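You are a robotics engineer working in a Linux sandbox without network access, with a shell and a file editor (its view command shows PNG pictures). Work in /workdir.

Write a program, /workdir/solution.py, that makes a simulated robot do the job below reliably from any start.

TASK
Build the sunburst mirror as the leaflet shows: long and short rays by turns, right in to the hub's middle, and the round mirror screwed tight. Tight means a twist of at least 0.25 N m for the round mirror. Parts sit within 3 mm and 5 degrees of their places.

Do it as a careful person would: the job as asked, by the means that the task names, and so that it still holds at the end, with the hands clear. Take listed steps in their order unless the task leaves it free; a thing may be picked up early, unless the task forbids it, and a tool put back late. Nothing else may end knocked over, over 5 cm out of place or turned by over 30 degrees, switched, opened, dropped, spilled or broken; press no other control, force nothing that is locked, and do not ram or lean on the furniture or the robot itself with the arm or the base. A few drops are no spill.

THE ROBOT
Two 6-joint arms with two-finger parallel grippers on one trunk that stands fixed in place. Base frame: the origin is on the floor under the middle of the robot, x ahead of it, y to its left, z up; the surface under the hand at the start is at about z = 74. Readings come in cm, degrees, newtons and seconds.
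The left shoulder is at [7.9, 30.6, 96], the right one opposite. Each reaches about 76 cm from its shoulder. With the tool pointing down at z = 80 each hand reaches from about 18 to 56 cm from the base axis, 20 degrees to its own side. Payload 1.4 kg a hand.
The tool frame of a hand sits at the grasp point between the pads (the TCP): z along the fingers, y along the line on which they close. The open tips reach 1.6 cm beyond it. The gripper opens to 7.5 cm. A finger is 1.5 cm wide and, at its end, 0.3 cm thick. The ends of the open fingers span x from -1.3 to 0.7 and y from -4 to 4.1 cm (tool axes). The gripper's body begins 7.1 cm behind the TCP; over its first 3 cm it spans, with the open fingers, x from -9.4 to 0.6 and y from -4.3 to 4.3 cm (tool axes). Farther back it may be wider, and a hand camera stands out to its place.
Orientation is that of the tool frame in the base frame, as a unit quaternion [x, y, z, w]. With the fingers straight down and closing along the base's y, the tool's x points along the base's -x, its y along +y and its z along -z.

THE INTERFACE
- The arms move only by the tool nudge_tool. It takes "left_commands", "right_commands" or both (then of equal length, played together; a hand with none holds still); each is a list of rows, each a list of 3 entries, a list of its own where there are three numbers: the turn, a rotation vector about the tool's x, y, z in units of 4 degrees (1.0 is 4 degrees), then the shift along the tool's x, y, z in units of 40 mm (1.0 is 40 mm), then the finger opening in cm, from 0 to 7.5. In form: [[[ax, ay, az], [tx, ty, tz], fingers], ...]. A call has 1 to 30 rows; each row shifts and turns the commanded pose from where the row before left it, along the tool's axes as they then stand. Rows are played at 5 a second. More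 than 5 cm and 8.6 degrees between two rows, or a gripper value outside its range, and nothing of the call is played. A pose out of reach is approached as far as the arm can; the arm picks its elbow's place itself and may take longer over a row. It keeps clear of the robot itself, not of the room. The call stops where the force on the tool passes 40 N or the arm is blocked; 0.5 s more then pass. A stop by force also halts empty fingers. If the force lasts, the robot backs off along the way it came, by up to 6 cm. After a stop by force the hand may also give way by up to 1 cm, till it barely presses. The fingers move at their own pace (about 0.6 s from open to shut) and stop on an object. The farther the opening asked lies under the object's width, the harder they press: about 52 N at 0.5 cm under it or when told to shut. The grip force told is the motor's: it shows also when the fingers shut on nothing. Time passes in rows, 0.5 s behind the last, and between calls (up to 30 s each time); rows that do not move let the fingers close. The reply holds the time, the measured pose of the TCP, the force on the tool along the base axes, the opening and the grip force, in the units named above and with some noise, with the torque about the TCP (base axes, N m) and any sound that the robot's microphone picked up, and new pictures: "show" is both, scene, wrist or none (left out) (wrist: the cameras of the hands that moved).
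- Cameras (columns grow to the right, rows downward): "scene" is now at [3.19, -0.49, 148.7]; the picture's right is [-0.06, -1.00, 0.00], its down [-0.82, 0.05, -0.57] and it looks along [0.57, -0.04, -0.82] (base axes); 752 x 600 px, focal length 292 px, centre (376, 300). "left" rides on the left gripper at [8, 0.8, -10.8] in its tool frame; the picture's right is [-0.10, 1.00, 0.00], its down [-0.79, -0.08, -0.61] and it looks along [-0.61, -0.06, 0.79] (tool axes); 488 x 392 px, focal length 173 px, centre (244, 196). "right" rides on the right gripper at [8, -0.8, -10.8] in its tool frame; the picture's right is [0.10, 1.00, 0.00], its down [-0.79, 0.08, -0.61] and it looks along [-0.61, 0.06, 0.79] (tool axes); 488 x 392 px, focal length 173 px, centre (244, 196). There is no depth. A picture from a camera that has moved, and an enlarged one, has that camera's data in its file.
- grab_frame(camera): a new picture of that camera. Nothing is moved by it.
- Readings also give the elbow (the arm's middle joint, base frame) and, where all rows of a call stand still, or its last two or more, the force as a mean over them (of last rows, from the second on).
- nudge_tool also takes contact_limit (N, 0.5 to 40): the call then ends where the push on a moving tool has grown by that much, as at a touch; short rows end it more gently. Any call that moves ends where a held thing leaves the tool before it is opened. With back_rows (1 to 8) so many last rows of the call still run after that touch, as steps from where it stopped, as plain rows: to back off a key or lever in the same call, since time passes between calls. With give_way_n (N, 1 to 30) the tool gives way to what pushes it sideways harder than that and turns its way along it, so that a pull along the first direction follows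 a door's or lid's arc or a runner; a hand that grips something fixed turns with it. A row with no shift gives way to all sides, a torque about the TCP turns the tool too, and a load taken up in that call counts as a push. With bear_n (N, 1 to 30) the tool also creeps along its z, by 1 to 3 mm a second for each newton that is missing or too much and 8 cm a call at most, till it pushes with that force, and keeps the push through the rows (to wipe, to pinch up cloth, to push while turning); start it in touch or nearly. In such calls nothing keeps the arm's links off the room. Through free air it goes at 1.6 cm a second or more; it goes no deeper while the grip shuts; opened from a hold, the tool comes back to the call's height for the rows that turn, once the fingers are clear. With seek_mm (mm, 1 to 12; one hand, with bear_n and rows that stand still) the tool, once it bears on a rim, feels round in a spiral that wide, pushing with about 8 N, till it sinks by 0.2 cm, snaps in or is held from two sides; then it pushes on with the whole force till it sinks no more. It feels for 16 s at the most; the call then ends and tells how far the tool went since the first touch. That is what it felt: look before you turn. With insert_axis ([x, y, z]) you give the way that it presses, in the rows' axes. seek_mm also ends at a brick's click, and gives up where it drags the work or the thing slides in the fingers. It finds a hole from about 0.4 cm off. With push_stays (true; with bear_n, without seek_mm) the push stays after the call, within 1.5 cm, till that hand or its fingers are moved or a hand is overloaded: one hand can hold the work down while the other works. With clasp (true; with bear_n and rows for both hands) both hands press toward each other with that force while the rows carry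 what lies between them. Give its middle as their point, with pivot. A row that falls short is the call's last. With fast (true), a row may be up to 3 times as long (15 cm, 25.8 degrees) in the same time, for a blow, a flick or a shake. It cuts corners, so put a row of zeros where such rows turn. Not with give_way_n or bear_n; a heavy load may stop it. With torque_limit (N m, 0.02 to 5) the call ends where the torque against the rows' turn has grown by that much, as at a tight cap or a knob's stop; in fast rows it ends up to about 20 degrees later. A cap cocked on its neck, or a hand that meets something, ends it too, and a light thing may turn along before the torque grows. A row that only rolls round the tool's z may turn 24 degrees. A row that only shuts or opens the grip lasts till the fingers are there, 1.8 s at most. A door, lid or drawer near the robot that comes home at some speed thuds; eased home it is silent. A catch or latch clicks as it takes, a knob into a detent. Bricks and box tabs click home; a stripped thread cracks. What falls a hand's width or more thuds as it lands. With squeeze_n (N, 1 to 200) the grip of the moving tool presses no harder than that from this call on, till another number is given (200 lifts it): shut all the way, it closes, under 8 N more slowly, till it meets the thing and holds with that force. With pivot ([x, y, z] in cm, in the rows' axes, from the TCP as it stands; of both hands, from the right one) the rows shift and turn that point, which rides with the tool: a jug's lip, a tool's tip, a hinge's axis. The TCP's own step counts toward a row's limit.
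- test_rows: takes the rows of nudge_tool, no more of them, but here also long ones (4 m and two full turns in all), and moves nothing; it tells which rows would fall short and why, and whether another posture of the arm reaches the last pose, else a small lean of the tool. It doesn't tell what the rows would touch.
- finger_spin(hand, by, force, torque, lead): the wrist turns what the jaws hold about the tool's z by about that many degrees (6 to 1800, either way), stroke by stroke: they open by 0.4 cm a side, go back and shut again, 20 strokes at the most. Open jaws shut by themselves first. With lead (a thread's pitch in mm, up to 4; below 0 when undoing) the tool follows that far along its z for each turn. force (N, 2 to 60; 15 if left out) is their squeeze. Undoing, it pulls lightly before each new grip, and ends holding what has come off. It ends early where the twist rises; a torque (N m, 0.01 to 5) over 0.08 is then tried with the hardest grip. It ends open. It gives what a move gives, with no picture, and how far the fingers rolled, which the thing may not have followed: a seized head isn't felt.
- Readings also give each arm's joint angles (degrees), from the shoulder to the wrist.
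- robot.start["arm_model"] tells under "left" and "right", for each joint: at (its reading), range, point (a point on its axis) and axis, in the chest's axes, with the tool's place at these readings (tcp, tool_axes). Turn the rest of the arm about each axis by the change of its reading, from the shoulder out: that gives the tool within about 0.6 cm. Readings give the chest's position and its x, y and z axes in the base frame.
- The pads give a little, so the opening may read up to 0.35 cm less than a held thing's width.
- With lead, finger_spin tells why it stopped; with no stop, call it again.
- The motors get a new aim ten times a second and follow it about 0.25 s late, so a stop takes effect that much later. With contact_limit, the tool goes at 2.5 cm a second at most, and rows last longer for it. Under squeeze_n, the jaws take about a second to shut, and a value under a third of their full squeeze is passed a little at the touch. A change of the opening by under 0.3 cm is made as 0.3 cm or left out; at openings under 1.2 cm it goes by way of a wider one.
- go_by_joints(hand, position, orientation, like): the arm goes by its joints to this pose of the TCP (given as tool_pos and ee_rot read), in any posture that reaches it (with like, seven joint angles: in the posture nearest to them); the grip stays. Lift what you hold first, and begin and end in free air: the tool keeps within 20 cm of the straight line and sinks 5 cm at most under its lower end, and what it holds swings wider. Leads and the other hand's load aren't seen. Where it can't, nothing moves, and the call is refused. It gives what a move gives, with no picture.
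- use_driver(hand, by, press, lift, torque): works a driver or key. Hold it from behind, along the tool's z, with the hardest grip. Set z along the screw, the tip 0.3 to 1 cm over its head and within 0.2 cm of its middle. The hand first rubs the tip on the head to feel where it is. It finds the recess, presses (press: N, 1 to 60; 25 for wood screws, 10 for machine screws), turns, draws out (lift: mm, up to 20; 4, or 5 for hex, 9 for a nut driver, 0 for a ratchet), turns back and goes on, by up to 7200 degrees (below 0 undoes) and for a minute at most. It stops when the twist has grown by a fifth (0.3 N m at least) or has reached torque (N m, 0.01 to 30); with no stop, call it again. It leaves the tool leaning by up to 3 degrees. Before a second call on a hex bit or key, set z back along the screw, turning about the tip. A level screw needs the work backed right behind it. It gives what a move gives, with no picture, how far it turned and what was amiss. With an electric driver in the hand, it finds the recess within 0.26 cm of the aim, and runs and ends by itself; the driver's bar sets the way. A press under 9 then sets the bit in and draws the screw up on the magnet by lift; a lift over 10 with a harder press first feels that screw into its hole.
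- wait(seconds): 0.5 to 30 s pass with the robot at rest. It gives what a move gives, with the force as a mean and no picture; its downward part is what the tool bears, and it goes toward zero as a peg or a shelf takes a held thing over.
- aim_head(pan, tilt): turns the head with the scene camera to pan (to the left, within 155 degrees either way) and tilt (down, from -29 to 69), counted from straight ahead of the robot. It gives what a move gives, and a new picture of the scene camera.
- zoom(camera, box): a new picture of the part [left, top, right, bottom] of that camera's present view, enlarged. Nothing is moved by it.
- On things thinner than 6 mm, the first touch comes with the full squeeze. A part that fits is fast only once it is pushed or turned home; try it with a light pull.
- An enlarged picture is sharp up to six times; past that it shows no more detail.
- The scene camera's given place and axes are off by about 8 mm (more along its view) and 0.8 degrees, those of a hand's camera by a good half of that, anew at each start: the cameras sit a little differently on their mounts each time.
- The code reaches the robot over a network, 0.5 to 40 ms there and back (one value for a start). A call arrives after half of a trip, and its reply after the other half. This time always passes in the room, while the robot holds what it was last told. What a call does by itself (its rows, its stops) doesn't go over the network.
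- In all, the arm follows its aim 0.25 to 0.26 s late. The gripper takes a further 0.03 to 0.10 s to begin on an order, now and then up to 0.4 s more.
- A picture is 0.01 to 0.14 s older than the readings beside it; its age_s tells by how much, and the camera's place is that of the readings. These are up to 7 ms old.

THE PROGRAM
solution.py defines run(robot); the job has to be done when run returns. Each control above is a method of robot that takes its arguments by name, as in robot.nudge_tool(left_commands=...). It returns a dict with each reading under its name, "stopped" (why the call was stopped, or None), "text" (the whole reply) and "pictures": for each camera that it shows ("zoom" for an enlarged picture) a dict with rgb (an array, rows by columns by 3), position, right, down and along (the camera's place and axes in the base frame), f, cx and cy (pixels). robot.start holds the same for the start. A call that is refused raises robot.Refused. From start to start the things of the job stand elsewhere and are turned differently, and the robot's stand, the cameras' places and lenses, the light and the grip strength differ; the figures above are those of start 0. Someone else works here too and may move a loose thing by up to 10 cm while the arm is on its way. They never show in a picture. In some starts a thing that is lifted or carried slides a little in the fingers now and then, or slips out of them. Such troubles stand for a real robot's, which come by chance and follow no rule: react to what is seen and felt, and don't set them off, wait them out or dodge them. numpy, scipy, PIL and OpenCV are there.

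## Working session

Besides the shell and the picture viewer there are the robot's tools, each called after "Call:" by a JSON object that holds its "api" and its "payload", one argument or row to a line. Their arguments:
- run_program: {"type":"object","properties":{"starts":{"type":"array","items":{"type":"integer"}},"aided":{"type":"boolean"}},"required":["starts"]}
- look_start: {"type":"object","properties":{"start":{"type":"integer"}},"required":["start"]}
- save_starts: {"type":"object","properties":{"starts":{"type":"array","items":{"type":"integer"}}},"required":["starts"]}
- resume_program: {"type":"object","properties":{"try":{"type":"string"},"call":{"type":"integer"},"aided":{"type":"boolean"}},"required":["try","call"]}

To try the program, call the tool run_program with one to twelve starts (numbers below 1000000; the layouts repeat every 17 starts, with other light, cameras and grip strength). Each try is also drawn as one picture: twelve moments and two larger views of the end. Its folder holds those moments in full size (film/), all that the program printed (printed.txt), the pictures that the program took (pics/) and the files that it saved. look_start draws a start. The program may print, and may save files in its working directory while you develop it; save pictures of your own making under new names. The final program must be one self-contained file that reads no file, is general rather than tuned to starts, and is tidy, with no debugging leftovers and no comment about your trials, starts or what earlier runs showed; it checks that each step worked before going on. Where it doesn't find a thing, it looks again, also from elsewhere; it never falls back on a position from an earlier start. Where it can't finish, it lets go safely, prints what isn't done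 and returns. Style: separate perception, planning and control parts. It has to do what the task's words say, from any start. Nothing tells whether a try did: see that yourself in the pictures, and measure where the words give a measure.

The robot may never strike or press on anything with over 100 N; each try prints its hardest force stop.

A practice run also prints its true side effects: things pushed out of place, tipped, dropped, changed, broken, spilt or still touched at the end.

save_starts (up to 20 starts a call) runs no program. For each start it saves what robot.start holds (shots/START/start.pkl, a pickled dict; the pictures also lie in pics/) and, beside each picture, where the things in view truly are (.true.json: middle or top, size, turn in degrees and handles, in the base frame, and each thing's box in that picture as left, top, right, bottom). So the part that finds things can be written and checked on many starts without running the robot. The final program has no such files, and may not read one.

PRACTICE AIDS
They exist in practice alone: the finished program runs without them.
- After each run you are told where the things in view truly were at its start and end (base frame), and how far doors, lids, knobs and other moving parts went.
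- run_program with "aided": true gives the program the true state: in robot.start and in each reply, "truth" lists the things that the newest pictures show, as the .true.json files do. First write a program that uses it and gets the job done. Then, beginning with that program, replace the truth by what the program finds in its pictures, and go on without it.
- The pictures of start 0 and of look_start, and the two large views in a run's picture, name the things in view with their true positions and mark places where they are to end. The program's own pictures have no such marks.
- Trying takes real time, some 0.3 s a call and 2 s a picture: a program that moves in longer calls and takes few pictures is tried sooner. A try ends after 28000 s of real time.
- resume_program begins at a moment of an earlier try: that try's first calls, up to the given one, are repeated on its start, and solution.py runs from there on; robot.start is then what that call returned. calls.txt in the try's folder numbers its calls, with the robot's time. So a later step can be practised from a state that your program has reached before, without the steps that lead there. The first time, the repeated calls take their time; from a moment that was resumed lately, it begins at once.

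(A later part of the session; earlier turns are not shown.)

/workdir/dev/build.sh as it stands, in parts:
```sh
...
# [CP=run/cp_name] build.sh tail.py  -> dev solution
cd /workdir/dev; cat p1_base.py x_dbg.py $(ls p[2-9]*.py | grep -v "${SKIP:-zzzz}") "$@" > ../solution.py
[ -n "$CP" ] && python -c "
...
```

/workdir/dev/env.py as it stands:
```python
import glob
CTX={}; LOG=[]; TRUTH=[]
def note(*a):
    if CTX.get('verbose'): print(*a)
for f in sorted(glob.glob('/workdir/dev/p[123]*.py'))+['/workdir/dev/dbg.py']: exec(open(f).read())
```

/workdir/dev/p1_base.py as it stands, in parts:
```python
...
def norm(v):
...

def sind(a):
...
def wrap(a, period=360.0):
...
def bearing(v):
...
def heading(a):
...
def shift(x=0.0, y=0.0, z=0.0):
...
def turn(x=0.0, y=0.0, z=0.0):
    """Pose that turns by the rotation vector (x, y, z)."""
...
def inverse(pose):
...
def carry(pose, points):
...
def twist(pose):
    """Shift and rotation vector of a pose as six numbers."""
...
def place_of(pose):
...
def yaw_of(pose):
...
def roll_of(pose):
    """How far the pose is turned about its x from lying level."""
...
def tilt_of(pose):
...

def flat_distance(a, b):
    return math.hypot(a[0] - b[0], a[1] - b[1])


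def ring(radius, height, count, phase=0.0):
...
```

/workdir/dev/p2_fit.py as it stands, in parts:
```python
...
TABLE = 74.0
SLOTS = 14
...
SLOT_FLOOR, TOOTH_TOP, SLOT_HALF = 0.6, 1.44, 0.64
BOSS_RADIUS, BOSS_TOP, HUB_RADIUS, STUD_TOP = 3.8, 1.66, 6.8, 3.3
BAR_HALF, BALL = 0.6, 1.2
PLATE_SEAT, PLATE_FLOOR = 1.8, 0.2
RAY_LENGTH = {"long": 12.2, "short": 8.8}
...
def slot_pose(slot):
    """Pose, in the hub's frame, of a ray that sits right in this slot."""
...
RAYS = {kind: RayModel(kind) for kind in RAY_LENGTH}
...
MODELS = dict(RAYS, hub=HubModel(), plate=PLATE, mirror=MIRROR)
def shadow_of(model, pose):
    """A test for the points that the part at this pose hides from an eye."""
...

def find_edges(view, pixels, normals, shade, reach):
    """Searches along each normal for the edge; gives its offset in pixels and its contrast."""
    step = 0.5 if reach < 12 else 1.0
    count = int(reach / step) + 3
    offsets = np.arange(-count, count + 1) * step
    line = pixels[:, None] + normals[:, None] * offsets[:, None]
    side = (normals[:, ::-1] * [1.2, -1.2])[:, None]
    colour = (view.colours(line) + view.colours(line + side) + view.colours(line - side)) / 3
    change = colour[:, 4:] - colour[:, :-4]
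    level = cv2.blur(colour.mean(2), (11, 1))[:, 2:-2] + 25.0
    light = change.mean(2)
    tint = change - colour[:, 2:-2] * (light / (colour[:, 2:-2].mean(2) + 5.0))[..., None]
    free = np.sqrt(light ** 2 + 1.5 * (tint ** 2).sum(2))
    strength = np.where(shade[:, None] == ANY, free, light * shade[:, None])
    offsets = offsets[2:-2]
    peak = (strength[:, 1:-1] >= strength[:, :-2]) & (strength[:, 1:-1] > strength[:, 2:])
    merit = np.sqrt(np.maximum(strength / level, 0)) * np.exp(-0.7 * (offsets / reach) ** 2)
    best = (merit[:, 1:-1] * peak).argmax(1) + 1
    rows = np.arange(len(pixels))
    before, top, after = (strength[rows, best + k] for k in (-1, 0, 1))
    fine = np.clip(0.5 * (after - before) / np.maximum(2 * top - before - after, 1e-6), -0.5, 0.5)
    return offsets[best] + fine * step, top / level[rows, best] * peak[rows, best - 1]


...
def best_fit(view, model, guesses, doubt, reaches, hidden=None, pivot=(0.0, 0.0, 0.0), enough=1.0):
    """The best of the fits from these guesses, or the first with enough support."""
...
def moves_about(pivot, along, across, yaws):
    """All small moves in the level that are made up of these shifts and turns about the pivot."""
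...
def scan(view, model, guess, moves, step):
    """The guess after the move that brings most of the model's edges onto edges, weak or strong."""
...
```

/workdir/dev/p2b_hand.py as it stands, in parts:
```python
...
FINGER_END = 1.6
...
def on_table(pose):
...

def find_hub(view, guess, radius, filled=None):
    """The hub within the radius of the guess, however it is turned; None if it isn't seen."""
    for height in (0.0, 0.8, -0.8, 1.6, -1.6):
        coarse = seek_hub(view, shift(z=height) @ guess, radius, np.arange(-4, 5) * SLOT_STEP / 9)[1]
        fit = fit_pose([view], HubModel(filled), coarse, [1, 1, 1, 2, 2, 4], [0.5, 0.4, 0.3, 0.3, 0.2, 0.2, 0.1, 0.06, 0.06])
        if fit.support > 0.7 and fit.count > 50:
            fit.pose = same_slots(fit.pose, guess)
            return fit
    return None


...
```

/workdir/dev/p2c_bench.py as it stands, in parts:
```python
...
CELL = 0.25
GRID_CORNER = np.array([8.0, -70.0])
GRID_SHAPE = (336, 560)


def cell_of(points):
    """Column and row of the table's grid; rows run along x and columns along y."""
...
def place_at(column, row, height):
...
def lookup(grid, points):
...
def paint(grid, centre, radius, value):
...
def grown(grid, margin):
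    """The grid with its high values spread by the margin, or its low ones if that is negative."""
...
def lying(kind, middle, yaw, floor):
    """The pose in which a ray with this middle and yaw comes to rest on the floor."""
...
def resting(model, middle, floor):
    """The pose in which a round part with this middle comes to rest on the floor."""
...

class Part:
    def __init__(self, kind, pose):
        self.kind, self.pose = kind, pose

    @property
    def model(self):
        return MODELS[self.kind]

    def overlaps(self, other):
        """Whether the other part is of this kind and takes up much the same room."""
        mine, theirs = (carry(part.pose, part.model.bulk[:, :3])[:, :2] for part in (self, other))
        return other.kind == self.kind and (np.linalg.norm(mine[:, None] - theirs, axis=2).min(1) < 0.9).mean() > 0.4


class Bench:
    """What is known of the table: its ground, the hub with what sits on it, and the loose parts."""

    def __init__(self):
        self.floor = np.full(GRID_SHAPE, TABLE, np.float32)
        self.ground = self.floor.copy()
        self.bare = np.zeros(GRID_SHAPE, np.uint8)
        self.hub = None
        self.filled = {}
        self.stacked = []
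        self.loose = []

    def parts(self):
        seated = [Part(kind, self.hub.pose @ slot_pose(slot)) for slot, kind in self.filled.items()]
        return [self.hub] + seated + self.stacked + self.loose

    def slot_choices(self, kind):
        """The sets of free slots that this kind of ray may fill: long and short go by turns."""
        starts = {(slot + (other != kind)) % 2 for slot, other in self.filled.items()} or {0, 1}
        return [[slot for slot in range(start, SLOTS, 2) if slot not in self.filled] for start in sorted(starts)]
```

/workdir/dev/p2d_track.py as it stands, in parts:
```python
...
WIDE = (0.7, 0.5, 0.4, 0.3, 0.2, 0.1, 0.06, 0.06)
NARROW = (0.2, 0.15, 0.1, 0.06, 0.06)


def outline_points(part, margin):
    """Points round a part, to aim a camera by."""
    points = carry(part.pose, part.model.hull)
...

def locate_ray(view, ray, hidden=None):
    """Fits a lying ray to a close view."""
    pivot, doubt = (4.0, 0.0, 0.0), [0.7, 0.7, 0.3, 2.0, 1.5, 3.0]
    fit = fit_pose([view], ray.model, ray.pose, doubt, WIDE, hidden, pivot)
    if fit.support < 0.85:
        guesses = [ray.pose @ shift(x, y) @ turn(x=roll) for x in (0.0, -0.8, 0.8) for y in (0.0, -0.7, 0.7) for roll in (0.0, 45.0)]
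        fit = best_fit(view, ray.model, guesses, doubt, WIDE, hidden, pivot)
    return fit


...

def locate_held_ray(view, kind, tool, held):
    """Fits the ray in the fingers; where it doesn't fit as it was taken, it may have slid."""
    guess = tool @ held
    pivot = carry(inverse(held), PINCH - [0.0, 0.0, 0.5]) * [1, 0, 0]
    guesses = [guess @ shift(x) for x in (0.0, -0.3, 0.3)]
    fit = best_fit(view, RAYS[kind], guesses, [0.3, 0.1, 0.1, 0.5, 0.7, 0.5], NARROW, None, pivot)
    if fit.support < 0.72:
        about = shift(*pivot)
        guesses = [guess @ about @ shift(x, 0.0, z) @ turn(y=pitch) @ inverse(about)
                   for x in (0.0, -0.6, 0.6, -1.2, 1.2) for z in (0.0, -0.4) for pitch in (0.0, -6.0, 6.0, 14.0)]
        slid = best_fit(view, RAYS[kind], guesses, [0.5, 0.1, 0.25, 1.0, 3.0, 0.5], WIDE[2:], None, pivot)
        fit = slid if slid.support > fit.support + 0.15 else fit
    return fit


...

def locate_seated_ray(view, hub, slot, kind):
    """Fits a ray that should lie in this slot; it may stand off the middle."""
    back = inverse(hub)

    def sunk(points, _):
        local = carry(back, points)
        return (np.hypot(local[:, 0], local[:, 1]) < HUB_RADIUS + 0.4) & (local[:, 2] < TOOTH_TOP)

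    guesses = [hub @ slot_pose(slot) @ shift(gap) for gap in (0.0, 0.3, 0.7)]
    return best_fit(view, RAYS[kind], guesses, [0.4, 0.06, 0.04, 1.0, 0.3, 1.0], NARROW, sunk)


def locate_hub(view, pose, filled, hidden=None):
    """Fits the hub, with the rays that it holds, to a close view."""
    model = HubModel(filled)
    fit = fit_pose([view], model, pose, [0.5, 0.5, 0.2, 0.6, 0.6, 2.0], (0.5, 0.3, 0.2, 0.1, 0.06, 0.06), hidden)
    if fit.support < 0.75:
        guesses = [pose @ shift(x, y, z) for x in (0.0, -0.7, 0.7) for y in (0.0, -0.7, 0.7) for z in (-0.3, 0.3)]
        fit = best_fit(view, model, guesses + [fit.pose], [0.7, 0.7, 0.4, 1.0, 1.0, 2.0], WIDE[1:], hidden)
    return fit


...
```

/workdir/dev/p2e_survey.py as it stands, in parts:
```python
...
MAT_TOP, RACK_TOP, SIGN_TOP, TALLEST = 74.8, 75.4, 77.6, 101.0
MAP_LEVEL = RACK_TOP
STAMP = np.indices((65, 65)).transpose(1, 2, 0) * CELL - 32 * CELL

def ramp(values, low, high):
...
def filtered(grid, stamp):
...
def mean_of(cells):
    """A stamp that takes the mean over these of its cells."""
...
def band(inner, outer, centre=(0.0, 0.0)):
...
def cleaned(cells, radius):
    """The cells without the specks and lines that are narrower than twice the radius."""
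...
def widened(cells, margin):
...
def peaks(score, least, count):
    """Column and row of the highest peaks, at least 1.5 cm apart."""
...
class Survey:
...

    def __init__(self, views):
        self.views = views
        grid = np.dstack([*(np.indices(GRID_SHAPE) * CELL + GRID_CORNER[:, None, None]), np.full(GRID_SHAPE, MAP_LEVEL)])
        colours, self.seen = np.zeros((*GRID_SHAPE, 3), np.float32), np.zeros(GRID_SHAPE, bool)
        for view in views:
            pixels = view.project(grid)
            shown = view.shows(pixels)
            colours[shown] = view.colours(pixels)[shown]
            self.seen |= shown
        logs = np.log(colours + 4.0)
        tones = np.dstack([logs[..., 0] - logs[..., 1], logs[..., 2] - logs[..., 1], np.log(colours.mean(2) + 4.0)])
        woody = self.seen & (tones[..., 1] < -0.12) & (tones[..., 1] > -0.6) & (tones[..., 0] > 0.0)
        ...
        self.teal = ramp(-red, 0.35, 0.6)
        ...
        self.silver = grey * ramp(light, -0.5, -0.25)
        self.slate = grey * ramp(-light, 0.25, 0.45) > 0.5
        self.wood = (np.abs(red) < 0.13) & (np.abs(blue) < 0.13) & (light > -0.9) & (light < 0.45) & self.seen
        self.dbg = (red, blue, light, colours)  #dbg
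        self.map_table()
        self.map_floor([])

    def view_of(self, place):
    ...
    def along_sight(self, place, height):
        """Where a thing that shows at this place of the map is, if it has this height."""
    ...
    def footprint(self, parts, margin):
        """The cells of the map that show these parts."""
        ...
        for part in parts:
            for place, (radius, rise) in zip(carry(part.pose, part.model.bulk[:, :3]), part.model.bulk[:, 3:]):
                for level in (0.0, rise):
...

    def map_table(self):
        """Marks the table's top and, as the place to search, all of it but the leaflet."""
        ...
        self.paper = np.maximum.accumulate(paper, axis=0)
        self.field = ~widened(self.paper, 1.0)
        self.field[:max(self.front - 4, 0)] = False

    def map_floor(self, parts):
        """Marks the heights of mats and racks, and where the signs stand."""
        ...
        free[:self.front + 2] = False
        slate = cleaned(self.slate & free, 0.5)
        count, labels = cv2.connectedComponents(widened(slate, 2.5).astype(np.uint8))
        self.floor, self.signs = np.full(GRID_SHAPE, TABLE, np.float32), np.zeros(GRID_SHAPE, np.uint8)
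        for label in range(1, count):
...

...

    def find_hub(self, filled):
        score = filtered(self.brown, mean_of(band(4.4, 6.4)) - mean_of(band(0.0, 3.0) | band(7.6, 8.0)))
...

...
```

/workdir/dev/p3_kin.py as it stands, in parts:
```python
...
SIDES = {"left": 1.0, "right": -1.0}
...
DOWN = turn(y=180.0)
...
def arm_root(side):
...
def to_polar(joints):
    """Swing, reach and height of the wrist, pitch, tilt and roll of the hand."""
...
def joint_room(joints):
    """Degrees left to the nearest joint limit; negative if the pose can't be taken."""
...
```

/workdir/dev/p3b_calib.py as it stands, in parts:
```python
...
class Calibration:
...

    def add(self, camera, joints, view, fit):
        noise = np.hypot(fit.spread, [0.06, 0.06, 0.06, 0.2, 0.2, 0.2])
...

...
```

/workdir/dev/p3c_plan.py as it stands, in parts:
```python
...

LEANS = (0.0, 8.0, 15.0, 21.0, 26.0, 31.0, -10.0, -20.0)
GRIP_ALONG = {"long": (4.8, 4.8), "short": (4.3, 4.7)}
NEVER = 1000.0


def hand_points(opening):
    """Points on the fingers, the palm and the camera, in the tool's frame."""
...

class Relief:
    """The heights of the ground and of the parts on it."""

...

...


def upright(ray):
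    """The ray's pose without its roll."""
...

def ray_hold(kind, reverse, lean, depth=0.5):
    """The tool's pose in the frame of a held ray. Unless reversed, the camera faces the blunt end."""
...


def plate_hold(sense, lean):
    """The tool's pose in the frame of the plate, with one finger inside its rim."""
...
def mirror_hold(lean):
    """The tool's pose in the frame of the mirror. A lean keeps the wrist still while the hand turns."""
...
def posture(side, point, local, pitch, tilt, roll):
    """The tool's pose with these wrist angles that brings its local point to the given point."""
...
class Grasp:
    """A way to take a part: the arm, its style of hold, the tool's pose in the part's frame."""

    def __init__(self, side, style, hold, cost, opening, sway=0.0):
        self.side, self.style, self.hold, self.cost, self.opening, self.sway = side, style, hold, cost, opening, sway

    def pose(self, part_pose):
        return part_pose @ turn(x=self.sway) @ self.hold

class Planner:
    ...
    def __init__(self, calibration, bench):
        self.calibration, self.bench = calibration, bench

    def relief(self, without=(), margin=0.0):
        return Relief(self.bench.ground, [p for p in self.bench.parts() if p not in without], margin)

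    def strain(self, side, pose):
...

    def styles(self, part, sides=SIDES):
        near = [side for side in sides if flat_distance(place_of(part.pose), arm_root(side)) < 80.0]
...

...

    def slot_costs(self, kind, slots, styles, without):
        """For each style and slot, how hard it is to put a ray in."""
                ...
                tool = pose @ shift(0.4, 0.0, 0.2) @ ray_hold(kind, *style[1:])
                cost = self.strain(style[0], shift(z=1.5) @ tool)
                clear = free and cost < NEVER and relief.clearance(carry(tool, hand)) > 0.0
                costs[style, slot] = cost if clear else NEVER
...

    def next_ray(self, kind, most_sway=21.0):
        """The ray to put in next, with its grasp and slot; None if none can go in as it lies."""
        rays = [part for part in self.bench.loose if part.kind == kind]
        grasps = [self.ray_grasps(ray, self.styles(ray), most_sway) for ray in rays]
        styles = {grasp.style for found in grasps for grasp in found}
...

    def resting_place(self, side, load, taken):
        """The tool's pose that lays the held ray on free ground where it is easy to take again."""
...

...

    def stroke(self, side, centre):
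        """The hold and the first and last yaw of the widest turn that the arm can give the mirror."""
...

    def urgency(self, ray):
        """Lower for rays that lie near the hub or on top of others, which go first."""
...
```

View /tmp/b.png

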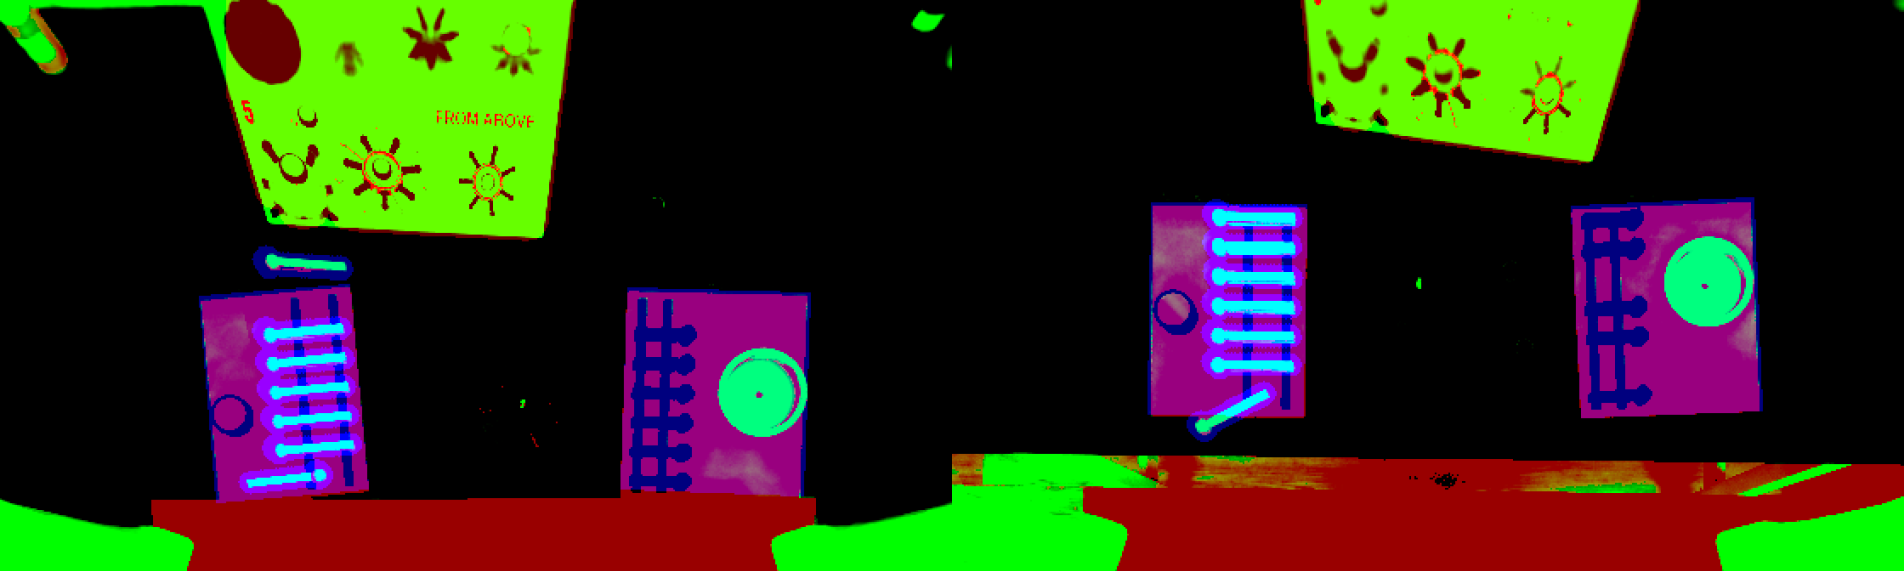

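```bash
cd /workdir/dev; python - <<'E'
s=open('p2e_survey.py').read()
s=s.replace('''    def __init__(self, views):
        self.views = views''','''    def __init__(self, views, earlier=None):
        self.views = views''')
s=s.replace('''        self.map_table()
        self.map_floor([])
''','''        if earlier is None:
            self.map_table()
            self.map_floor([])
        else:
            self.field, self.floor = earlier.field & self.seen, earlier.floor
''')
s=s.replace("self.slate = grey * ramp(-light, 0.25, 0.45) > 0.5","self.slate = (grey > 0.5) & (light < -0.28)")
s=s.replace('''        self.field = ~widened(self.paper, 1.0)
        self.field[:max(self.front - 4, 0)] = False
''','''        self.field = ~widened(self.paper, 1.5)
        self.field[:max(self.front - 4, 0)] = False
        self.field[round(cell_of([FARTHEST, 0.0])[1]):] = False
''')
s=s.replace("MAP_LEVEL = RACK_TOP\n","MAP_LEVEL, FARTHEST = RACK_TOP, 80.0\n")
s=s.replace('''        slate = cleaned(self.slate & free, 0.5)
        count, labels = cv2.connectedComponents(widened(slate, 2.5).astype(np.uint8))
''','''        slate = cleaned(self.slate & free, 0.5)
        count, labels = cv2.connectedComponents(widened(slate, 4.0).astype(np.uint8))
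''')
a=s.index("    def find_hub(self, filled):")
s=s[:a]+'''    def hub_places(self):
        """The places that look most like the hub's ring of teeth."""
        score = filtered(self.brown, mean_of(band(4.4, 6.4)) - mean_of(band(0.0, 3.0) | band(7.6, 8.0)))
        return [self.along_sight(place_at(*cell, MAP_LEVEL), TABLE + TOOTH_TOP) - [0.0, 0.0, TOOTH_TOP]
                for cell in peaks(score * self.field, 0.12, 2)]

    def find_disc(self, kind, known, floor):
        """The plate or the mirror where it rests on the floor, apart from the known parts; None if it isn't seen."""
        model, free = MODELS[kind], self.field & ~self.footprint([part for part in known if part.kind == "short"], 0.3)
        if kind == "plate":
            score = filtered(self.silver, mean_of(band(3.2, 6.4)) - mean_of(band(7.3, 8.0)))
        else:
            score = filtered(self.gold * free, mean_of(band(2.2, 3.2)) - mean_of(band(0.0, 1.8) | band(3.8, 4.5)))
        options = []
        for column, row in peaks(score * self.field, 0.45 if kind == "plate" else 0.12, 3):
            spot = place_at(column, row, MAP_LEVEL)
            middle = self.along_sight(spot, lookup(floor, spot) + 0.6 * model.height)
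            guesses = [resting(model, middle + offset, floor) for offset in np.r_[np.zeros((1, 3)), ring(0.7, 0.0, 4)]]
            fit = best_fit(self.view_of(spot), model, guesses, [1.0, 1.0, 0.02, 4.0, 4.0, 0.01], WIDE)
            options.append((fit.support + score[row, column], fit.pose))
            note("  disc", kind, spot[:2], score[row, column], fit.support, tilt_of(fit.pose))  #dbg
        merit, pose = max(options, key=lambda pair: pair[0], default=(0.0, None))
        return Part(kind, pose) if merit > 0.8 else None

    def ray_scores(self, kind, free):
        """For each cell, how well a ray with its middle there suits the colours, and its yaw."""
        length, yaws, scores = RAY_LENGTH[kind], np.arange(0.0, 360.0, 6.0), []
        bar_colour, ball_colour = (self.gold, self.teal) if kind == "short" else (self.silver, self.silver)
        for yaw in yaws:
            along, across = STAMP @ heading(yaw)[:2] + length / 2, np.abs(STAMP @ heading(yaw + 90.0)[:2])
            beside, centre = (along > 0.0) & (along < length - 2 * BALL), heading(yaw)[:2] * (length / 2 - BALL)
            bar = filtered(bar_colour * free, mean_of(beside & (across < 0.5)) - mean_of(beside & (np.abs(across - 1.35) < 0.3)))
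            ball = filtered(ball_colour * free, mean_of(band(0.0, BALL, centre) & (across > 0.5))
                            - mean_of(band(1.6, 2.1, centre) & ((along > length - BALL) | (across > 1.2))))
            scores.append(0.6 * bar + 0.4 * ball - np.maximum(0.3 - np.minimum(bar, ball), 0.0))
        return np.max(scores, 0), yaws[np.argmax(scores, 0)]

    def find_rays(self, kind, count, known, floor, least=0.6):
        """Up to so many rays of this kind that rest on the floor, apart from the known parts."""
        score, yaws = self.ray_scores(kind, ~self.footprint([part for part in known if part.kind in (kind, "plate")], 0.1))
        model, middle, rays = RAYS[kind], (RAY_LENGTH[kind] / 2, 0.0, 0.0), []
        moves = moves_about(middle, np.linspace(-0.8, 0.8, 11), np.linspace(-0.45, 0.45, 7), np.linspace(-4.5, 4.5, 7))
        note("  scores", kind, np.array([score[r, c] for c, r in peaks(score * self.field, 0.3, count + 3)]))  #dbg
        for column, row in peaks(score * self.field, least, count + 6):
            spot, yaw = place_at(column, row, MAP_LEVEL), yaws[row, column]
            level = carry(lying(kind, spot, yaw, floor), middle)[2] + 0.3 * (kind == "long")
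            pose = scan(self.view_of(spot), model, lying(kind, self.along_sight(spot, level), yaw, floor), moves, 0.15)
            ray = Part(kind, lying(kind, carry(pose, middle), yaw_of(pose), floor))
            if len(rays) < count and not any(ray.overlaps(other) for other in rays + known):
                rays.append(ray)
        return rays


'''
open('p2e_survey.py','w').write(s)

s=open('p2c_bench.py').read()
a=s.index("class Part:")
s=s[:a]+'''class Part:
    """A part of the job. exact: a close look gave its pose. tried: the styles in which it was sought."""

    def __init__(self, kind, pose):
        self.kind, self.pose = kind, pose
        self.exact, self.tried = False, []

    @property
    def model(self):
        return MODELS[self.kind]

    @property
    def core(self):
        return carry(self.pose, self.model.bulk[:, :3])

    def overlaps(self, other):
        """Whether the other part is of this kind and takes up much the same room."""
        gaps = np.linalg.norm(self.core[:, None, :2] - other.core[:, :2], axis=2)
        return other.kind == self.kind and (gaps.min(1) < 0.9).mean() > 0.4

    def recall(self, earlier):
        """Takes over what was learnt about this part if it still lies as before."""
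        for other in earlier:
            if other.kind == self.kind and np.abs(other.core - self.core)[:, :2].max() < 1.2:
                self.tried = other.tried
                if other.exact:
                    self.pose, self.exact = other.pose, True


class Relief:
    """The heights of the ground and of the parts on it."""

    def __init__(self, ground, parts, margin=0.0):
        discs = [(*place[:2], place[2] + rise, radius) for part in parts
                 for place, (radius, rise) in zip(part.core, part.model.bulk[:, 3:])]
        heights = np.zeros_like(ground)
        for disc in sorted(discs, key=lambda disc: disc[2]):
            paint(heights, disc[:2], disc[3], disc[2])
        self.heights = grown(np.maximum(heights, ground), margin)

    def clearance(self, points):
        return float((points[:, 2] - lookup(self.heights, points)).min())

    def overlap(self, points):
        """About how many of the points lie in something."""
        return float(np.clip((lookup(self.heights, points) - points[:, 2]) / 0.5, 0.0, 1.0).sum())


class Bench:
    """What is known of the table: its ground, the hub with what sits on it, and the loose parts."""

    def __init__(self):
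        self.table = np.zeros(GRID_SHAPE, bool)
        self.floor = np.full(GRID_SHAPE, TABLE, np.float32)
        self.ground = self.floor.copy()
        self.hub = None
        self.filled = {}
        self.stacked = []
        self.loose = []
        self.tight = False

    def built(self):
        """The hub and all that sits on it."""
        seated = [Part(kind, self.hub.pose @ slot_pose(slot)) for slot, kind in self.filled.items()]
        return [self.hub] + seated + self.stacked if self.hub else []

    def parts(self):
        return self.built() + self.loose

    def loose_of(self, kind):
        return [part for part in self.loose if part.kind == kind]

    def lacking(self, kind):
        """How many parts of this kind have yet to go on the hub."""
        return COUNTS[kind] - sum(part.kind == kind for part in self.built())

    def next_kind(self):
        return next((kind for kind in COUNTS if self.lacking(kind) > 0), None)

    def slot_choices(self, kind):
        """The sets of free slots that this kind of ray may fill: long and short go by turns."""
        starts = {(slot + (other != kind)) % 2 for slot, other in self.filled.items()} or {0, 1}
        return [[slot for slot in range(start, SLOTS, 2) if slot not in self.filled] for start in sorted(starts)]


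'''
s=s.replace("GRID_SHAPE = (336, 560)\n","GRID_SHAPE = (336, 560)\nCOUNTS = {\"long\": SLOTS // 2, \"short\": SLOTS // 2, \"plate\": 1, \"mirror\": 1}\n")
open('p2c_bench.py','w').write(s)

s=open('p2e_survey.py').read()
s=s.replace("zip(carry(part.pose, part.model.bulk[:, :3]), part.model.bulk[:, 3:])","zip(part.core, part.model.bulk[:, 3:])")
open('p2e_survey.py','w').write(s)

s=open('p2d_track.py').read()
a=s.index("def locate_ray("); b=s.index("def locate_held_ray(")
s=s[:a]+'''def locate_ray(view, ray):
    """Fits a lying ray to a close view. It may lie rolled, or higher than thought, on other parts."""
    pivot, doubt = (ray.model.length / 2, 0.0, 0.0), [0.5, 0.5, 0.3, 2.0, 1.5, 2.0]
    moves = moves_about(pivot, np.linspace(-1.3, 1.3, 14), np.linspace(-1.3, 1.3, 14), np.linspace(-6.0, 6.0, 7))
    middle = upright(ray.pose) @ shift(*pivot)

    def guesses():
        for rise, pitch in ((0.0, 0.0), (0.5, 0.0), (-0.5, 0.0), (0.5, 7.0), (0.5, -7.0), (1.1, 0.0), (1.0, 14.0), (1.0, -14.0)):
            pose = shift(z=rise) @ middle @ turn(y=pitch) @ inverse(shift(*pivot))
            for roll in (0.0, 45.0):
                yield scan(view, ray.model, pose @ turn(x=roll), turn(x=-roll) @ moves @ turn(x=roll), 0.2)

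    return best_fit(view, ray.model, guesses(), doubt, (0.3,) + NARROW, None, pivot, 0.86)


def locate_disc(view, part):
    """Fits the lying plate or mirror to a close view."""
    guesses = [shift(x, y, z) @ part.pose for z in (0.0, -0.8, 0.8) for x in (0.0, -0.7, 0.7) for y in (0.0, -0.7, 0.7)]
    return best_fit(view, part.model, guesses, [1.0, 1.0, 0.4, 3.0, 3.0, 0.01], WIDE, enough=0.85)


'''+s[b:]
a=s.index("def locate_seated_ray("); b=s.index("def locate_hub(")
s=s[:a]+'''def locate_seated_ray(view, hub, slot, kind, hidden=None):
    """Fits a ray that should lie in this slot; it may stand off the middle."""
    back = inverse(hub)

    def sunk(points, eye):
        local = carry(back, points)
        inside = (np.hypot(local[:, 0], local[:, 1]) < HUB_RADIUS + 0.4) & (local[:, 2] < TOOTH_TOP)
        return inside if hidden is None else inside | hidden(points, eye)

    guesses = [hub @ slot_pose(slot) @ shift(gap) for gap in (0.0, 0.3, 0.7)]
    return best_fit(view, RAYS[kind], guesses, [0.4, 0.06, 0.04, 1.0, 0.3, 1.0], NARROW, sunk)


def sits_right(view, hub, slot, kind, hidden=None):
    """Whether the view shows the ray flat in this slot and right in to the hub's middle."""
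    fit = locate_seated_ray(view, hub, slot, kind, hidden)
    off = twist(inverse(hub @ slot_pose(slot)) @ fit.pose)
    note("    seat", slot, kind, off, fit.support, fit.count)  #dbg
    return fit.support > 0.55 and off[0] < WIDEST_GAP and abs(off[5]) < 3.0


def locate_stacked(view, hub, kind, hidden=None):
    """The plate or the mirror if the view shows it on the stud, else None."""
    guesses = [hub @ shift(z=height) for height in STACK_HEIGHTS[kind]]
    fit = best_fit(view, MODELS[kind], guesses, [0.15, 0.15, 0.1, 1.0, 1.0, 0.01], (0.3,) + NARROW, hidden)
    off = twist(inverse(hub) @ fit.pose)
    note("    stacked", kind, off, fit.support, fit.count)  #dbg
    level = norm(off[3:5]) < 4.0 and off[2] < max(STACK_HEIGHTS[kind]) + 0.3
    return Part(kind, on_table(hub) @ shift(z=off[2])) if fit.support > 0.55 and norm(off[:2]) < 0.3 and level else None


'''+s[b:]
s=s.replace("NARROW = (0.2, 0.15, 0.1, 0.06, 0.06)\n","NARROW = (0.2, 0.15, 0.1, 0.06, 0.06)\nWIDEST_GAP = 0.22\nMIRROR_SEAT = 2.4\nSTACK_HEIGHTS = {\"plate\": (PLATE_SEAT,), \"mirror\": (MIRROR_SEAT, 2.7, 3.0)}\n")
open('p2d_track.py','w').write(s)

s=open('p1_base.py').read()
s=s.replace('''def flat_distance(a, b):''','''def upright(pose):
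    """The pose without its roll."""
    return shift(*place_of(pose)) @ turn(z=yaw_of(pose)) @ turn(y=-math.degrees(math.asin(pose[2, 0])))


def flat_distance(a, b):''')
open('p1_base.py','w').write(s)

s=open('p2_fit.py').read()
s=s.replace('''def find_edges(''','''def shadows_of(parts):
    """A test for the points that any of the parts hides from an eye."""
    tests = [shadow_of(part.model, part.pose) for part in parts]
    return lambda points, eye: np.any([np.zeros(len(points), bool)] + [test(points, eye) for test in tests], 0)


def find_edges(''')
open('p2_fit.py','w').write(s)

s=open('p2b_hand.py').read()
s=s.replace("def find_hub(view, guess, radius, filled=None):","def find_hub(view, guess, radius, filled=None, least=0.7):").replace("if fit.support > 0.7 and fit.count > 50","if fit.support > least and fit.count > 50")
open('p2b_hand.py','w').write(s)

s=open('p3b_calib.py').read()
s=s.replace('''    def add(self, camera''','''    def drop_spell(self):
        self.values = self.values[:-3]
        self.spells -= 1
        self.sightings = [sighting for sighting in self.sightings if sighting[-1] < self.spells]

    def add(self, camera''')
open('p3b_calib.py','w').write(s)

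s=open('p3c_plan.py').read()
a=s.index("class Relief:"); b=s.index("def ray_hold(")
s=s[:a]+s[b:]
s=s.replace('''LEANS = (0.0, 8.0, 15.0, 21.0, 26.0, 31.0, -10.0, -20.0)
''','''LEANS = (0.0, 8.0, 15.0, 21.0, 26.0, 31.0, -10.0, -20.0)
FAR_LEANS = LEANS + (38.0, 45.0, -30.0, -40.0)
SUN_RADIUS = BOSS_RADIUS + RAY_LENGTH["long"]
STUD_GRIP = np.array([0.1, 0.0, FINGER_END - 1.0])
''')
s=s.replace('''        self.calibration, self.bench = calibration, bench

    def relief''','''        self.calibration, self.bench = calibration, bench
        self.spot = None
        self.tried = []

    def relief''')
a=s.index("    def styles(self"); b=s.index("    def slot_costs(")
s=s[:a]+'''    def in_zone(self, points, spot, margin=0.0):
        """Whether any point lies where the rays will be or on the hub's way to this spot."""
        way = np.linspace(place_of(self.bench.hub.pose), spot, 10)
        gaps = np.linalg.norm(points[:, None, :2] - way[:, :2], axis=2) - margin
        return gaps[:, -1].min() < SUN_RADIUS + 0.6 or gaps.min() < (SUN_RADIUS if self.bench.filled else HUB_RADIUS) + 0.6

    def in_the_way(self, spot):
        return [part for part in self.bench.loose if self.in_zone(carry(part.pose, part.model.hull), spot)]

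    def choose_spot(self):
        """Sets where the hub is to lie, with room for the rays and near both arms; True if it must move."""
        bench, here = self.bench, place_of(self.bench.hub.pose)
        edge, things = (cv2.distanceTransform(cells.astype(np.uint8), cv2.DIST_L2, 0) * CELL
                        for cells in (bench.table | (bench.ground > TABLE), bench.ground <= TABLE))
        room = np.minimum(edge - SUN_RADIUS + BALL, things - SUN_RADIUS)

        def far(place):
            return max(45.0, *(flat_distance(place, arm_root(side)) for side in SIDES))

        def cost(place):
            crowded = 6.0 * max(0.0, 1.5 - lookup(room, place)) + 0.7 * len(self.in_the_way(place))
            return far(place) + crowded + 0.05 * flat_distance(place, here)

        places = [np.array([x, y, TABLE]) for x in np.arange(34.0, 56.0, 0.5) for y in np.arange(-14.0, 14.0, 0.5)]
        enough = min(1.5, max(lookup(room, place) for place in places)) - 0.5
        best = min((place for place in places if lookup(room, place) >= enough), key=cost)
        if bench.filled:
            stays = far(here) < 56.0 and (lookup(room, here) > -0.3 or not bench.lacking("long"))
        else:
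            stays = far(here) < max(far(best), 48.0) + 1.2 and lookup(room, here) > enough - 0.4
        note("spot", here, lookup(room, here), far(here), best, lookup(room, best), far(best), stays)  #dbg
        self.spot = here if stays else best
        return not stays

    def drag(self):
        """The arm and the first and last pose of its tool that draw the hub by its stud to the spot."""
        hub, relief, hand, best = self.bench.hub, self.relief([self.bench.hub], 0.5), hand_points(3.0), (NEVER, None)
        move = shift(*(self.spot - place_of(hub.pose)) * [1, 1, 0])
        for side, roll, pitch in itertools.product(SIDES, range(-100, 101, 10), range(180, 125, -5)):
            first = posture(side, carry(hub.pose, [0.0, 0.0, STUD_TOP]), STUD_GRIP, pitch, 0.0, roll)
            cost = (180 - pitch) * (1.0 + abs(sind(roll))) / 5.0
            for pose in (first, move @ first, shift(z=3.5) @ first) if cost < best[0] else ():
                cost += self.strain(side, pose) + NEVER * (relief.clearance(carry(pose, hand)) < 0.0)
            best = min(best, (cost, (side, first, move @ first)), key=lambda option: option[0])
        return best[1]

    @staticmethod
    def styles(part, leans=LEANS):
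        near = [side for side in SIDES if flat_distance(place_of(part.pose), arm_root(side)) < 80.0]
        return list(itertools.product(near, (False, True), leans))

    def crowding(self, without):
        """A measure of how much a hand that comes in along its fingers and shuts would touch."""
        cores, plain, roomy = (self.relief(without, margin) for margin in (-0.5, 0.0, 0.5))

        def measure(tool, sweep):
            points = carry(tool, sweep)
            if cores.clearance(points) < -0.3 or roomy.clearance(points[sweep[:, 2] < -4.0]) < 0.0:
                return NEVER
            return 0.8 * plain.overlap(points) + 0.15 * roomy.overlap(points)

        return measure

    def ray_grasps(self, ray, styles, most_sway):
        """The best grasp in each style that can take the ray where it lies."""
        pose, grasps = upright(ray.pose), []
        if self.relief([ray], -0.25).clearance(ray.core) < -1.0:
            return grasps
        crowding, sweeps = self.crowding([ray]), {opening: hand_sweep(opening, 1.2) for opening in (3.6, 2.6, 2.1)}
        sways = [0.0] + [s * a for a in np.arange(7.0, most_sway + 0.1, 7.0) for s in (1, -1)]
        for style in styles:
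            side, reverse, lean = style
            best = Grasp(side, None, None, NEVER, None)
            again = sum(1.0 + 2.0 * (other[:2] == style[:2]) + 2.0 * (other == style) for other in ray.tried)
            for sway, depth in itertools.product(sways, (0.5, 0.2, -0.1)):
                skew = abs(wrap(roll_of(ray.pose) - sway, 90.0))
                cost = again + 1.5 * reverse + (lean / 18.0) ** 2 + (sway / 10.0) ** 2 + 8.0 * (0.5 - depth) ** 2 + max(0.0, skew - 27.0)
                if cost < best.cost:
                    hold = ray_hold(ray.kind, reverse, lean, depth)
                    tool = pose @ turn(x=sway) @ hold
                    cost += self.strain(side, tool)
                    for opening, sweep in sweeps.items():
                        total = cost + (3.6 - opening) ** 2
                        total += crowding(tool, sweep) if total < best.cost else 0.0
                        if total < best.cost:
                            best = Grasp(side, style, hold, total, opening, sway)
            if best.cost < NEVER:
                grasps.append(best)
        return grasps

    def easiest_grasp(self, rays):
        """The ray and the grasp that are best for just moving one of these rays; None if none can be taken."""
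        options = [(ray, grasp) for ray in rays for grasp in self.ray_grasps(ray, self.styles(ray, FAR_LEANS), 42.0)]
        return min(options, key=lambda option: option[1].cost, default=None)

'''+s[b:]
s=s.replace('''def ray_hold(''','''def hand_sweep(opening, width):
    """Points that the hand passes as it comes in with this opening and shuts to this width."""
    return np.concatenate([hand_points(width)] + [hand_points(opening) - [0.0, 0.0, back] for back in (0.0, 1.2, 2.4)])


def ray_hold(''')
s=s.replace("cost = self.strain(style[0], shift(z=1.5) @ tool)\n","cost = self.strain(style[0], shift(z=1.5) @ tool) + 4.0 * self.tried.count((style, slot))\n")
s=s.replace('''        rays = [part for part in self.bench.loose if part.kind == kind]
''','''        rays = self.bench.loose_of(kind)
''')
a=s.index("    def resting_place("); b=s.index("    def stroke(")
s=s[:a]+'''    def resting_place(self, side, load):
        """The poses of tool and part that lay the held part on free ground where it is easy to take again."""
        bench, relief, hand = self.bench, self.relief(margin=2.0), hand_points(7.4 if load.kind == "mirror" else 2.6)
        free = widened(bench.table, -2.0) & (relief.heights < np.minimum(grown(bench.floor, -1.5), MAT_TOP) + 0.1)
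        held, again, rolls = load.pose, [inverse(load.pose)], (0.0,)
        if load.kind in RAYS:
            held = held @ turn(x=90.0 * round(roll_of(DOWN @ held) / -90.0))
            again = [ray_hold(load.kind, *style) for style in ((False, 0.0), (False, 26.0), (True, 0.0))]
            rolls = (0.0, 15.0, -15.0)
        best = (NEVER, None)
        for reach, swing, yaw in itertools.product(range(22, 52, 3), range(-80, 81, 6), range(0, 360, 30)):
            place = arm_root(side) + reach * heading(swing)
            if not lookup(free, place):
                continue
            pose = shift(*place[:2], lookup(bench.floor, place)) @ turn(z=yaw)
            pose = lying(load.kind, place, yaw, bench.floor) if load.kind in RAYS else pose
            hull = carry(pose, load.model.hull)
            if lookup(free, hull).all() and not self.in_zone(hull, self.spot, 2.0):
                later = sum(min(self.strain(side, pose @ hold), 6.0) for hold in again) + abs(reach - 36.0) / 10.0
                later += flat_distance(place, self.spot) / 30.0
                for roll in rolls if later < best[0] else ():
                    tool = shift(z=0.3) @ pose @ turn(x=roll) @ inverse(held)
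                    cost = later + self.strain(side, tool) + (roll / 15.0) ** 2 + (tilt_of(tool) / 25.0) ** 2
                    if cost < best[0] and relief.clearance(carry(tool, hand)) > -0.15:
                        best = (cost, (tool, pose))
        return best[1]

    def best_yaw(self, side, pose, hold, sweep, without=()):
        """The cost and the yaw, about the axis of a round part at this pose, that suit the hold best."""
        relief, options = self.relief(without, 0.5), []
        for yaw in range(0, 360, 10):
            tool = pose @ turn(z=yaw) @ hold
            joints, points = self.calibration.joints(side, tool), carry(tool, sweep)
            cost = self.strain(side, tool) + self.strain(side, shift(z=2.0) @ tool) + to_polar(joints)[1] / 20.0 + abs(joints[5]) / 100.0
            options.append((cost + relief.overlap(points) + NEVER * (relief.clearance(points[sweep[:, 2] < -4.0]) < 0.0), yaw))
        return min(options)

    def disc_grasp(self, part, onto_stud=True):
        """The best grasp of the plate or the mirror; None if it can't be taken."""
        opening, width = DISC_GRIPS[part.kind]
        top, sweep, grasps = self.bench.hub.pose @ shift(z=STUD_TOP), hand_sweep(opening, width), []
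        if part.kind == "plate":
            holds = {(sense, lean): plate_hold(sense, lean) for sense in (1, -1) for lean in (0.0, 12.0, 24.0)}
        else:
            holds = {(1, lean): mirror_hold(lean) for lean in (15.0, 22.0, 29.0)}
        for side, (style, hold) in itertools.product(SIDES, holds.items()):
            cost, yaw = self.best_yaw(side, part.pose, hold, sweep, [part])
            if cost < NEVER and onto_stud:
                cost += self.best_yaw(side, top, hold, hand_points(width), [part])[0]
            cost += (style[1] / 10.0) ** 2 + 3.0 * part.tried.count((side, *style))
            grasps.append(Grasp(side, (side, *style), hold, cost, opening, yaw=yaw))
        best = min(grasps, key=lambda grasp: grasp.cost)
        return best if best.cost < NEVER else None

'''+s[b:]
s=s.replace('''    def __init__(self, side, style, hold, cost, opening, sway=0.0):
        self.side, self.style, self.hold, self.cost, self.opening, self.sway = side, style, hold, cost, opening, sway

    def pose(self, part_pose):
        return part_pose @ turn(x=self.sway) @ self.hold''','''    def __init__(self, side, style, hold, cost, opening, sway=0.0, yaw=0.0):
        self.side, self.style, self.hold, self.cost, self.opening = side, style, hold, cost, opening
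        self.sway, self.yaw = sway, yaw

    def pose(self, part_pose):
        return part_pose @ turn(z=self.yaw) @ turn(x=self.sway) @ self.hold''')
s=s.replace('NEVER = 1000.0\n','DISC_GRIPS = {"plate": (3.2, 1.05), "mirror": (7.4, 5.7)}\nNEVER = 1000.0\n')
a=s.index("    def stroke("); b=s.index("    def urgency(")
s=s[:a]+'''    def stroke(self, side, centre, holds):
        """The hold and the first and last yaw of the widest turn that the arm can give the mirror."""
        ahead, options = bearing(centre - arm_root(side)), []
        for hold, half in itertools.product(holds, range(95, 10, -5)):
            start = ahead - yaw_of(hold)
            tools = [shift(*centre) @ turn(z=start + 180.0 + share * half) @ hold for share in (-1.0, -0.5, 0.0, 0.5, 1.0)]
            if min(joint_room(self.calibration.joints(side, tool)) for tool in tools) > 6.0:
                options.append((half - 2.0 * tilt_of(hold), hold, start + 180.0 + half, start + 180.0 - half))
        return max(options, key=lambda option: option[0])[1:] if options else None

'''+s[b:]
open('p3c_plan.py','w').write(s+'\n\n')
E
python - <<'E'
exec(open('/workdir/dev/env.py').read())
print(yaw_of(mirror_hold(15)), tilt_of(mirror_hold(15)))
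E
```

```text
180.0 14.999999999999996
```

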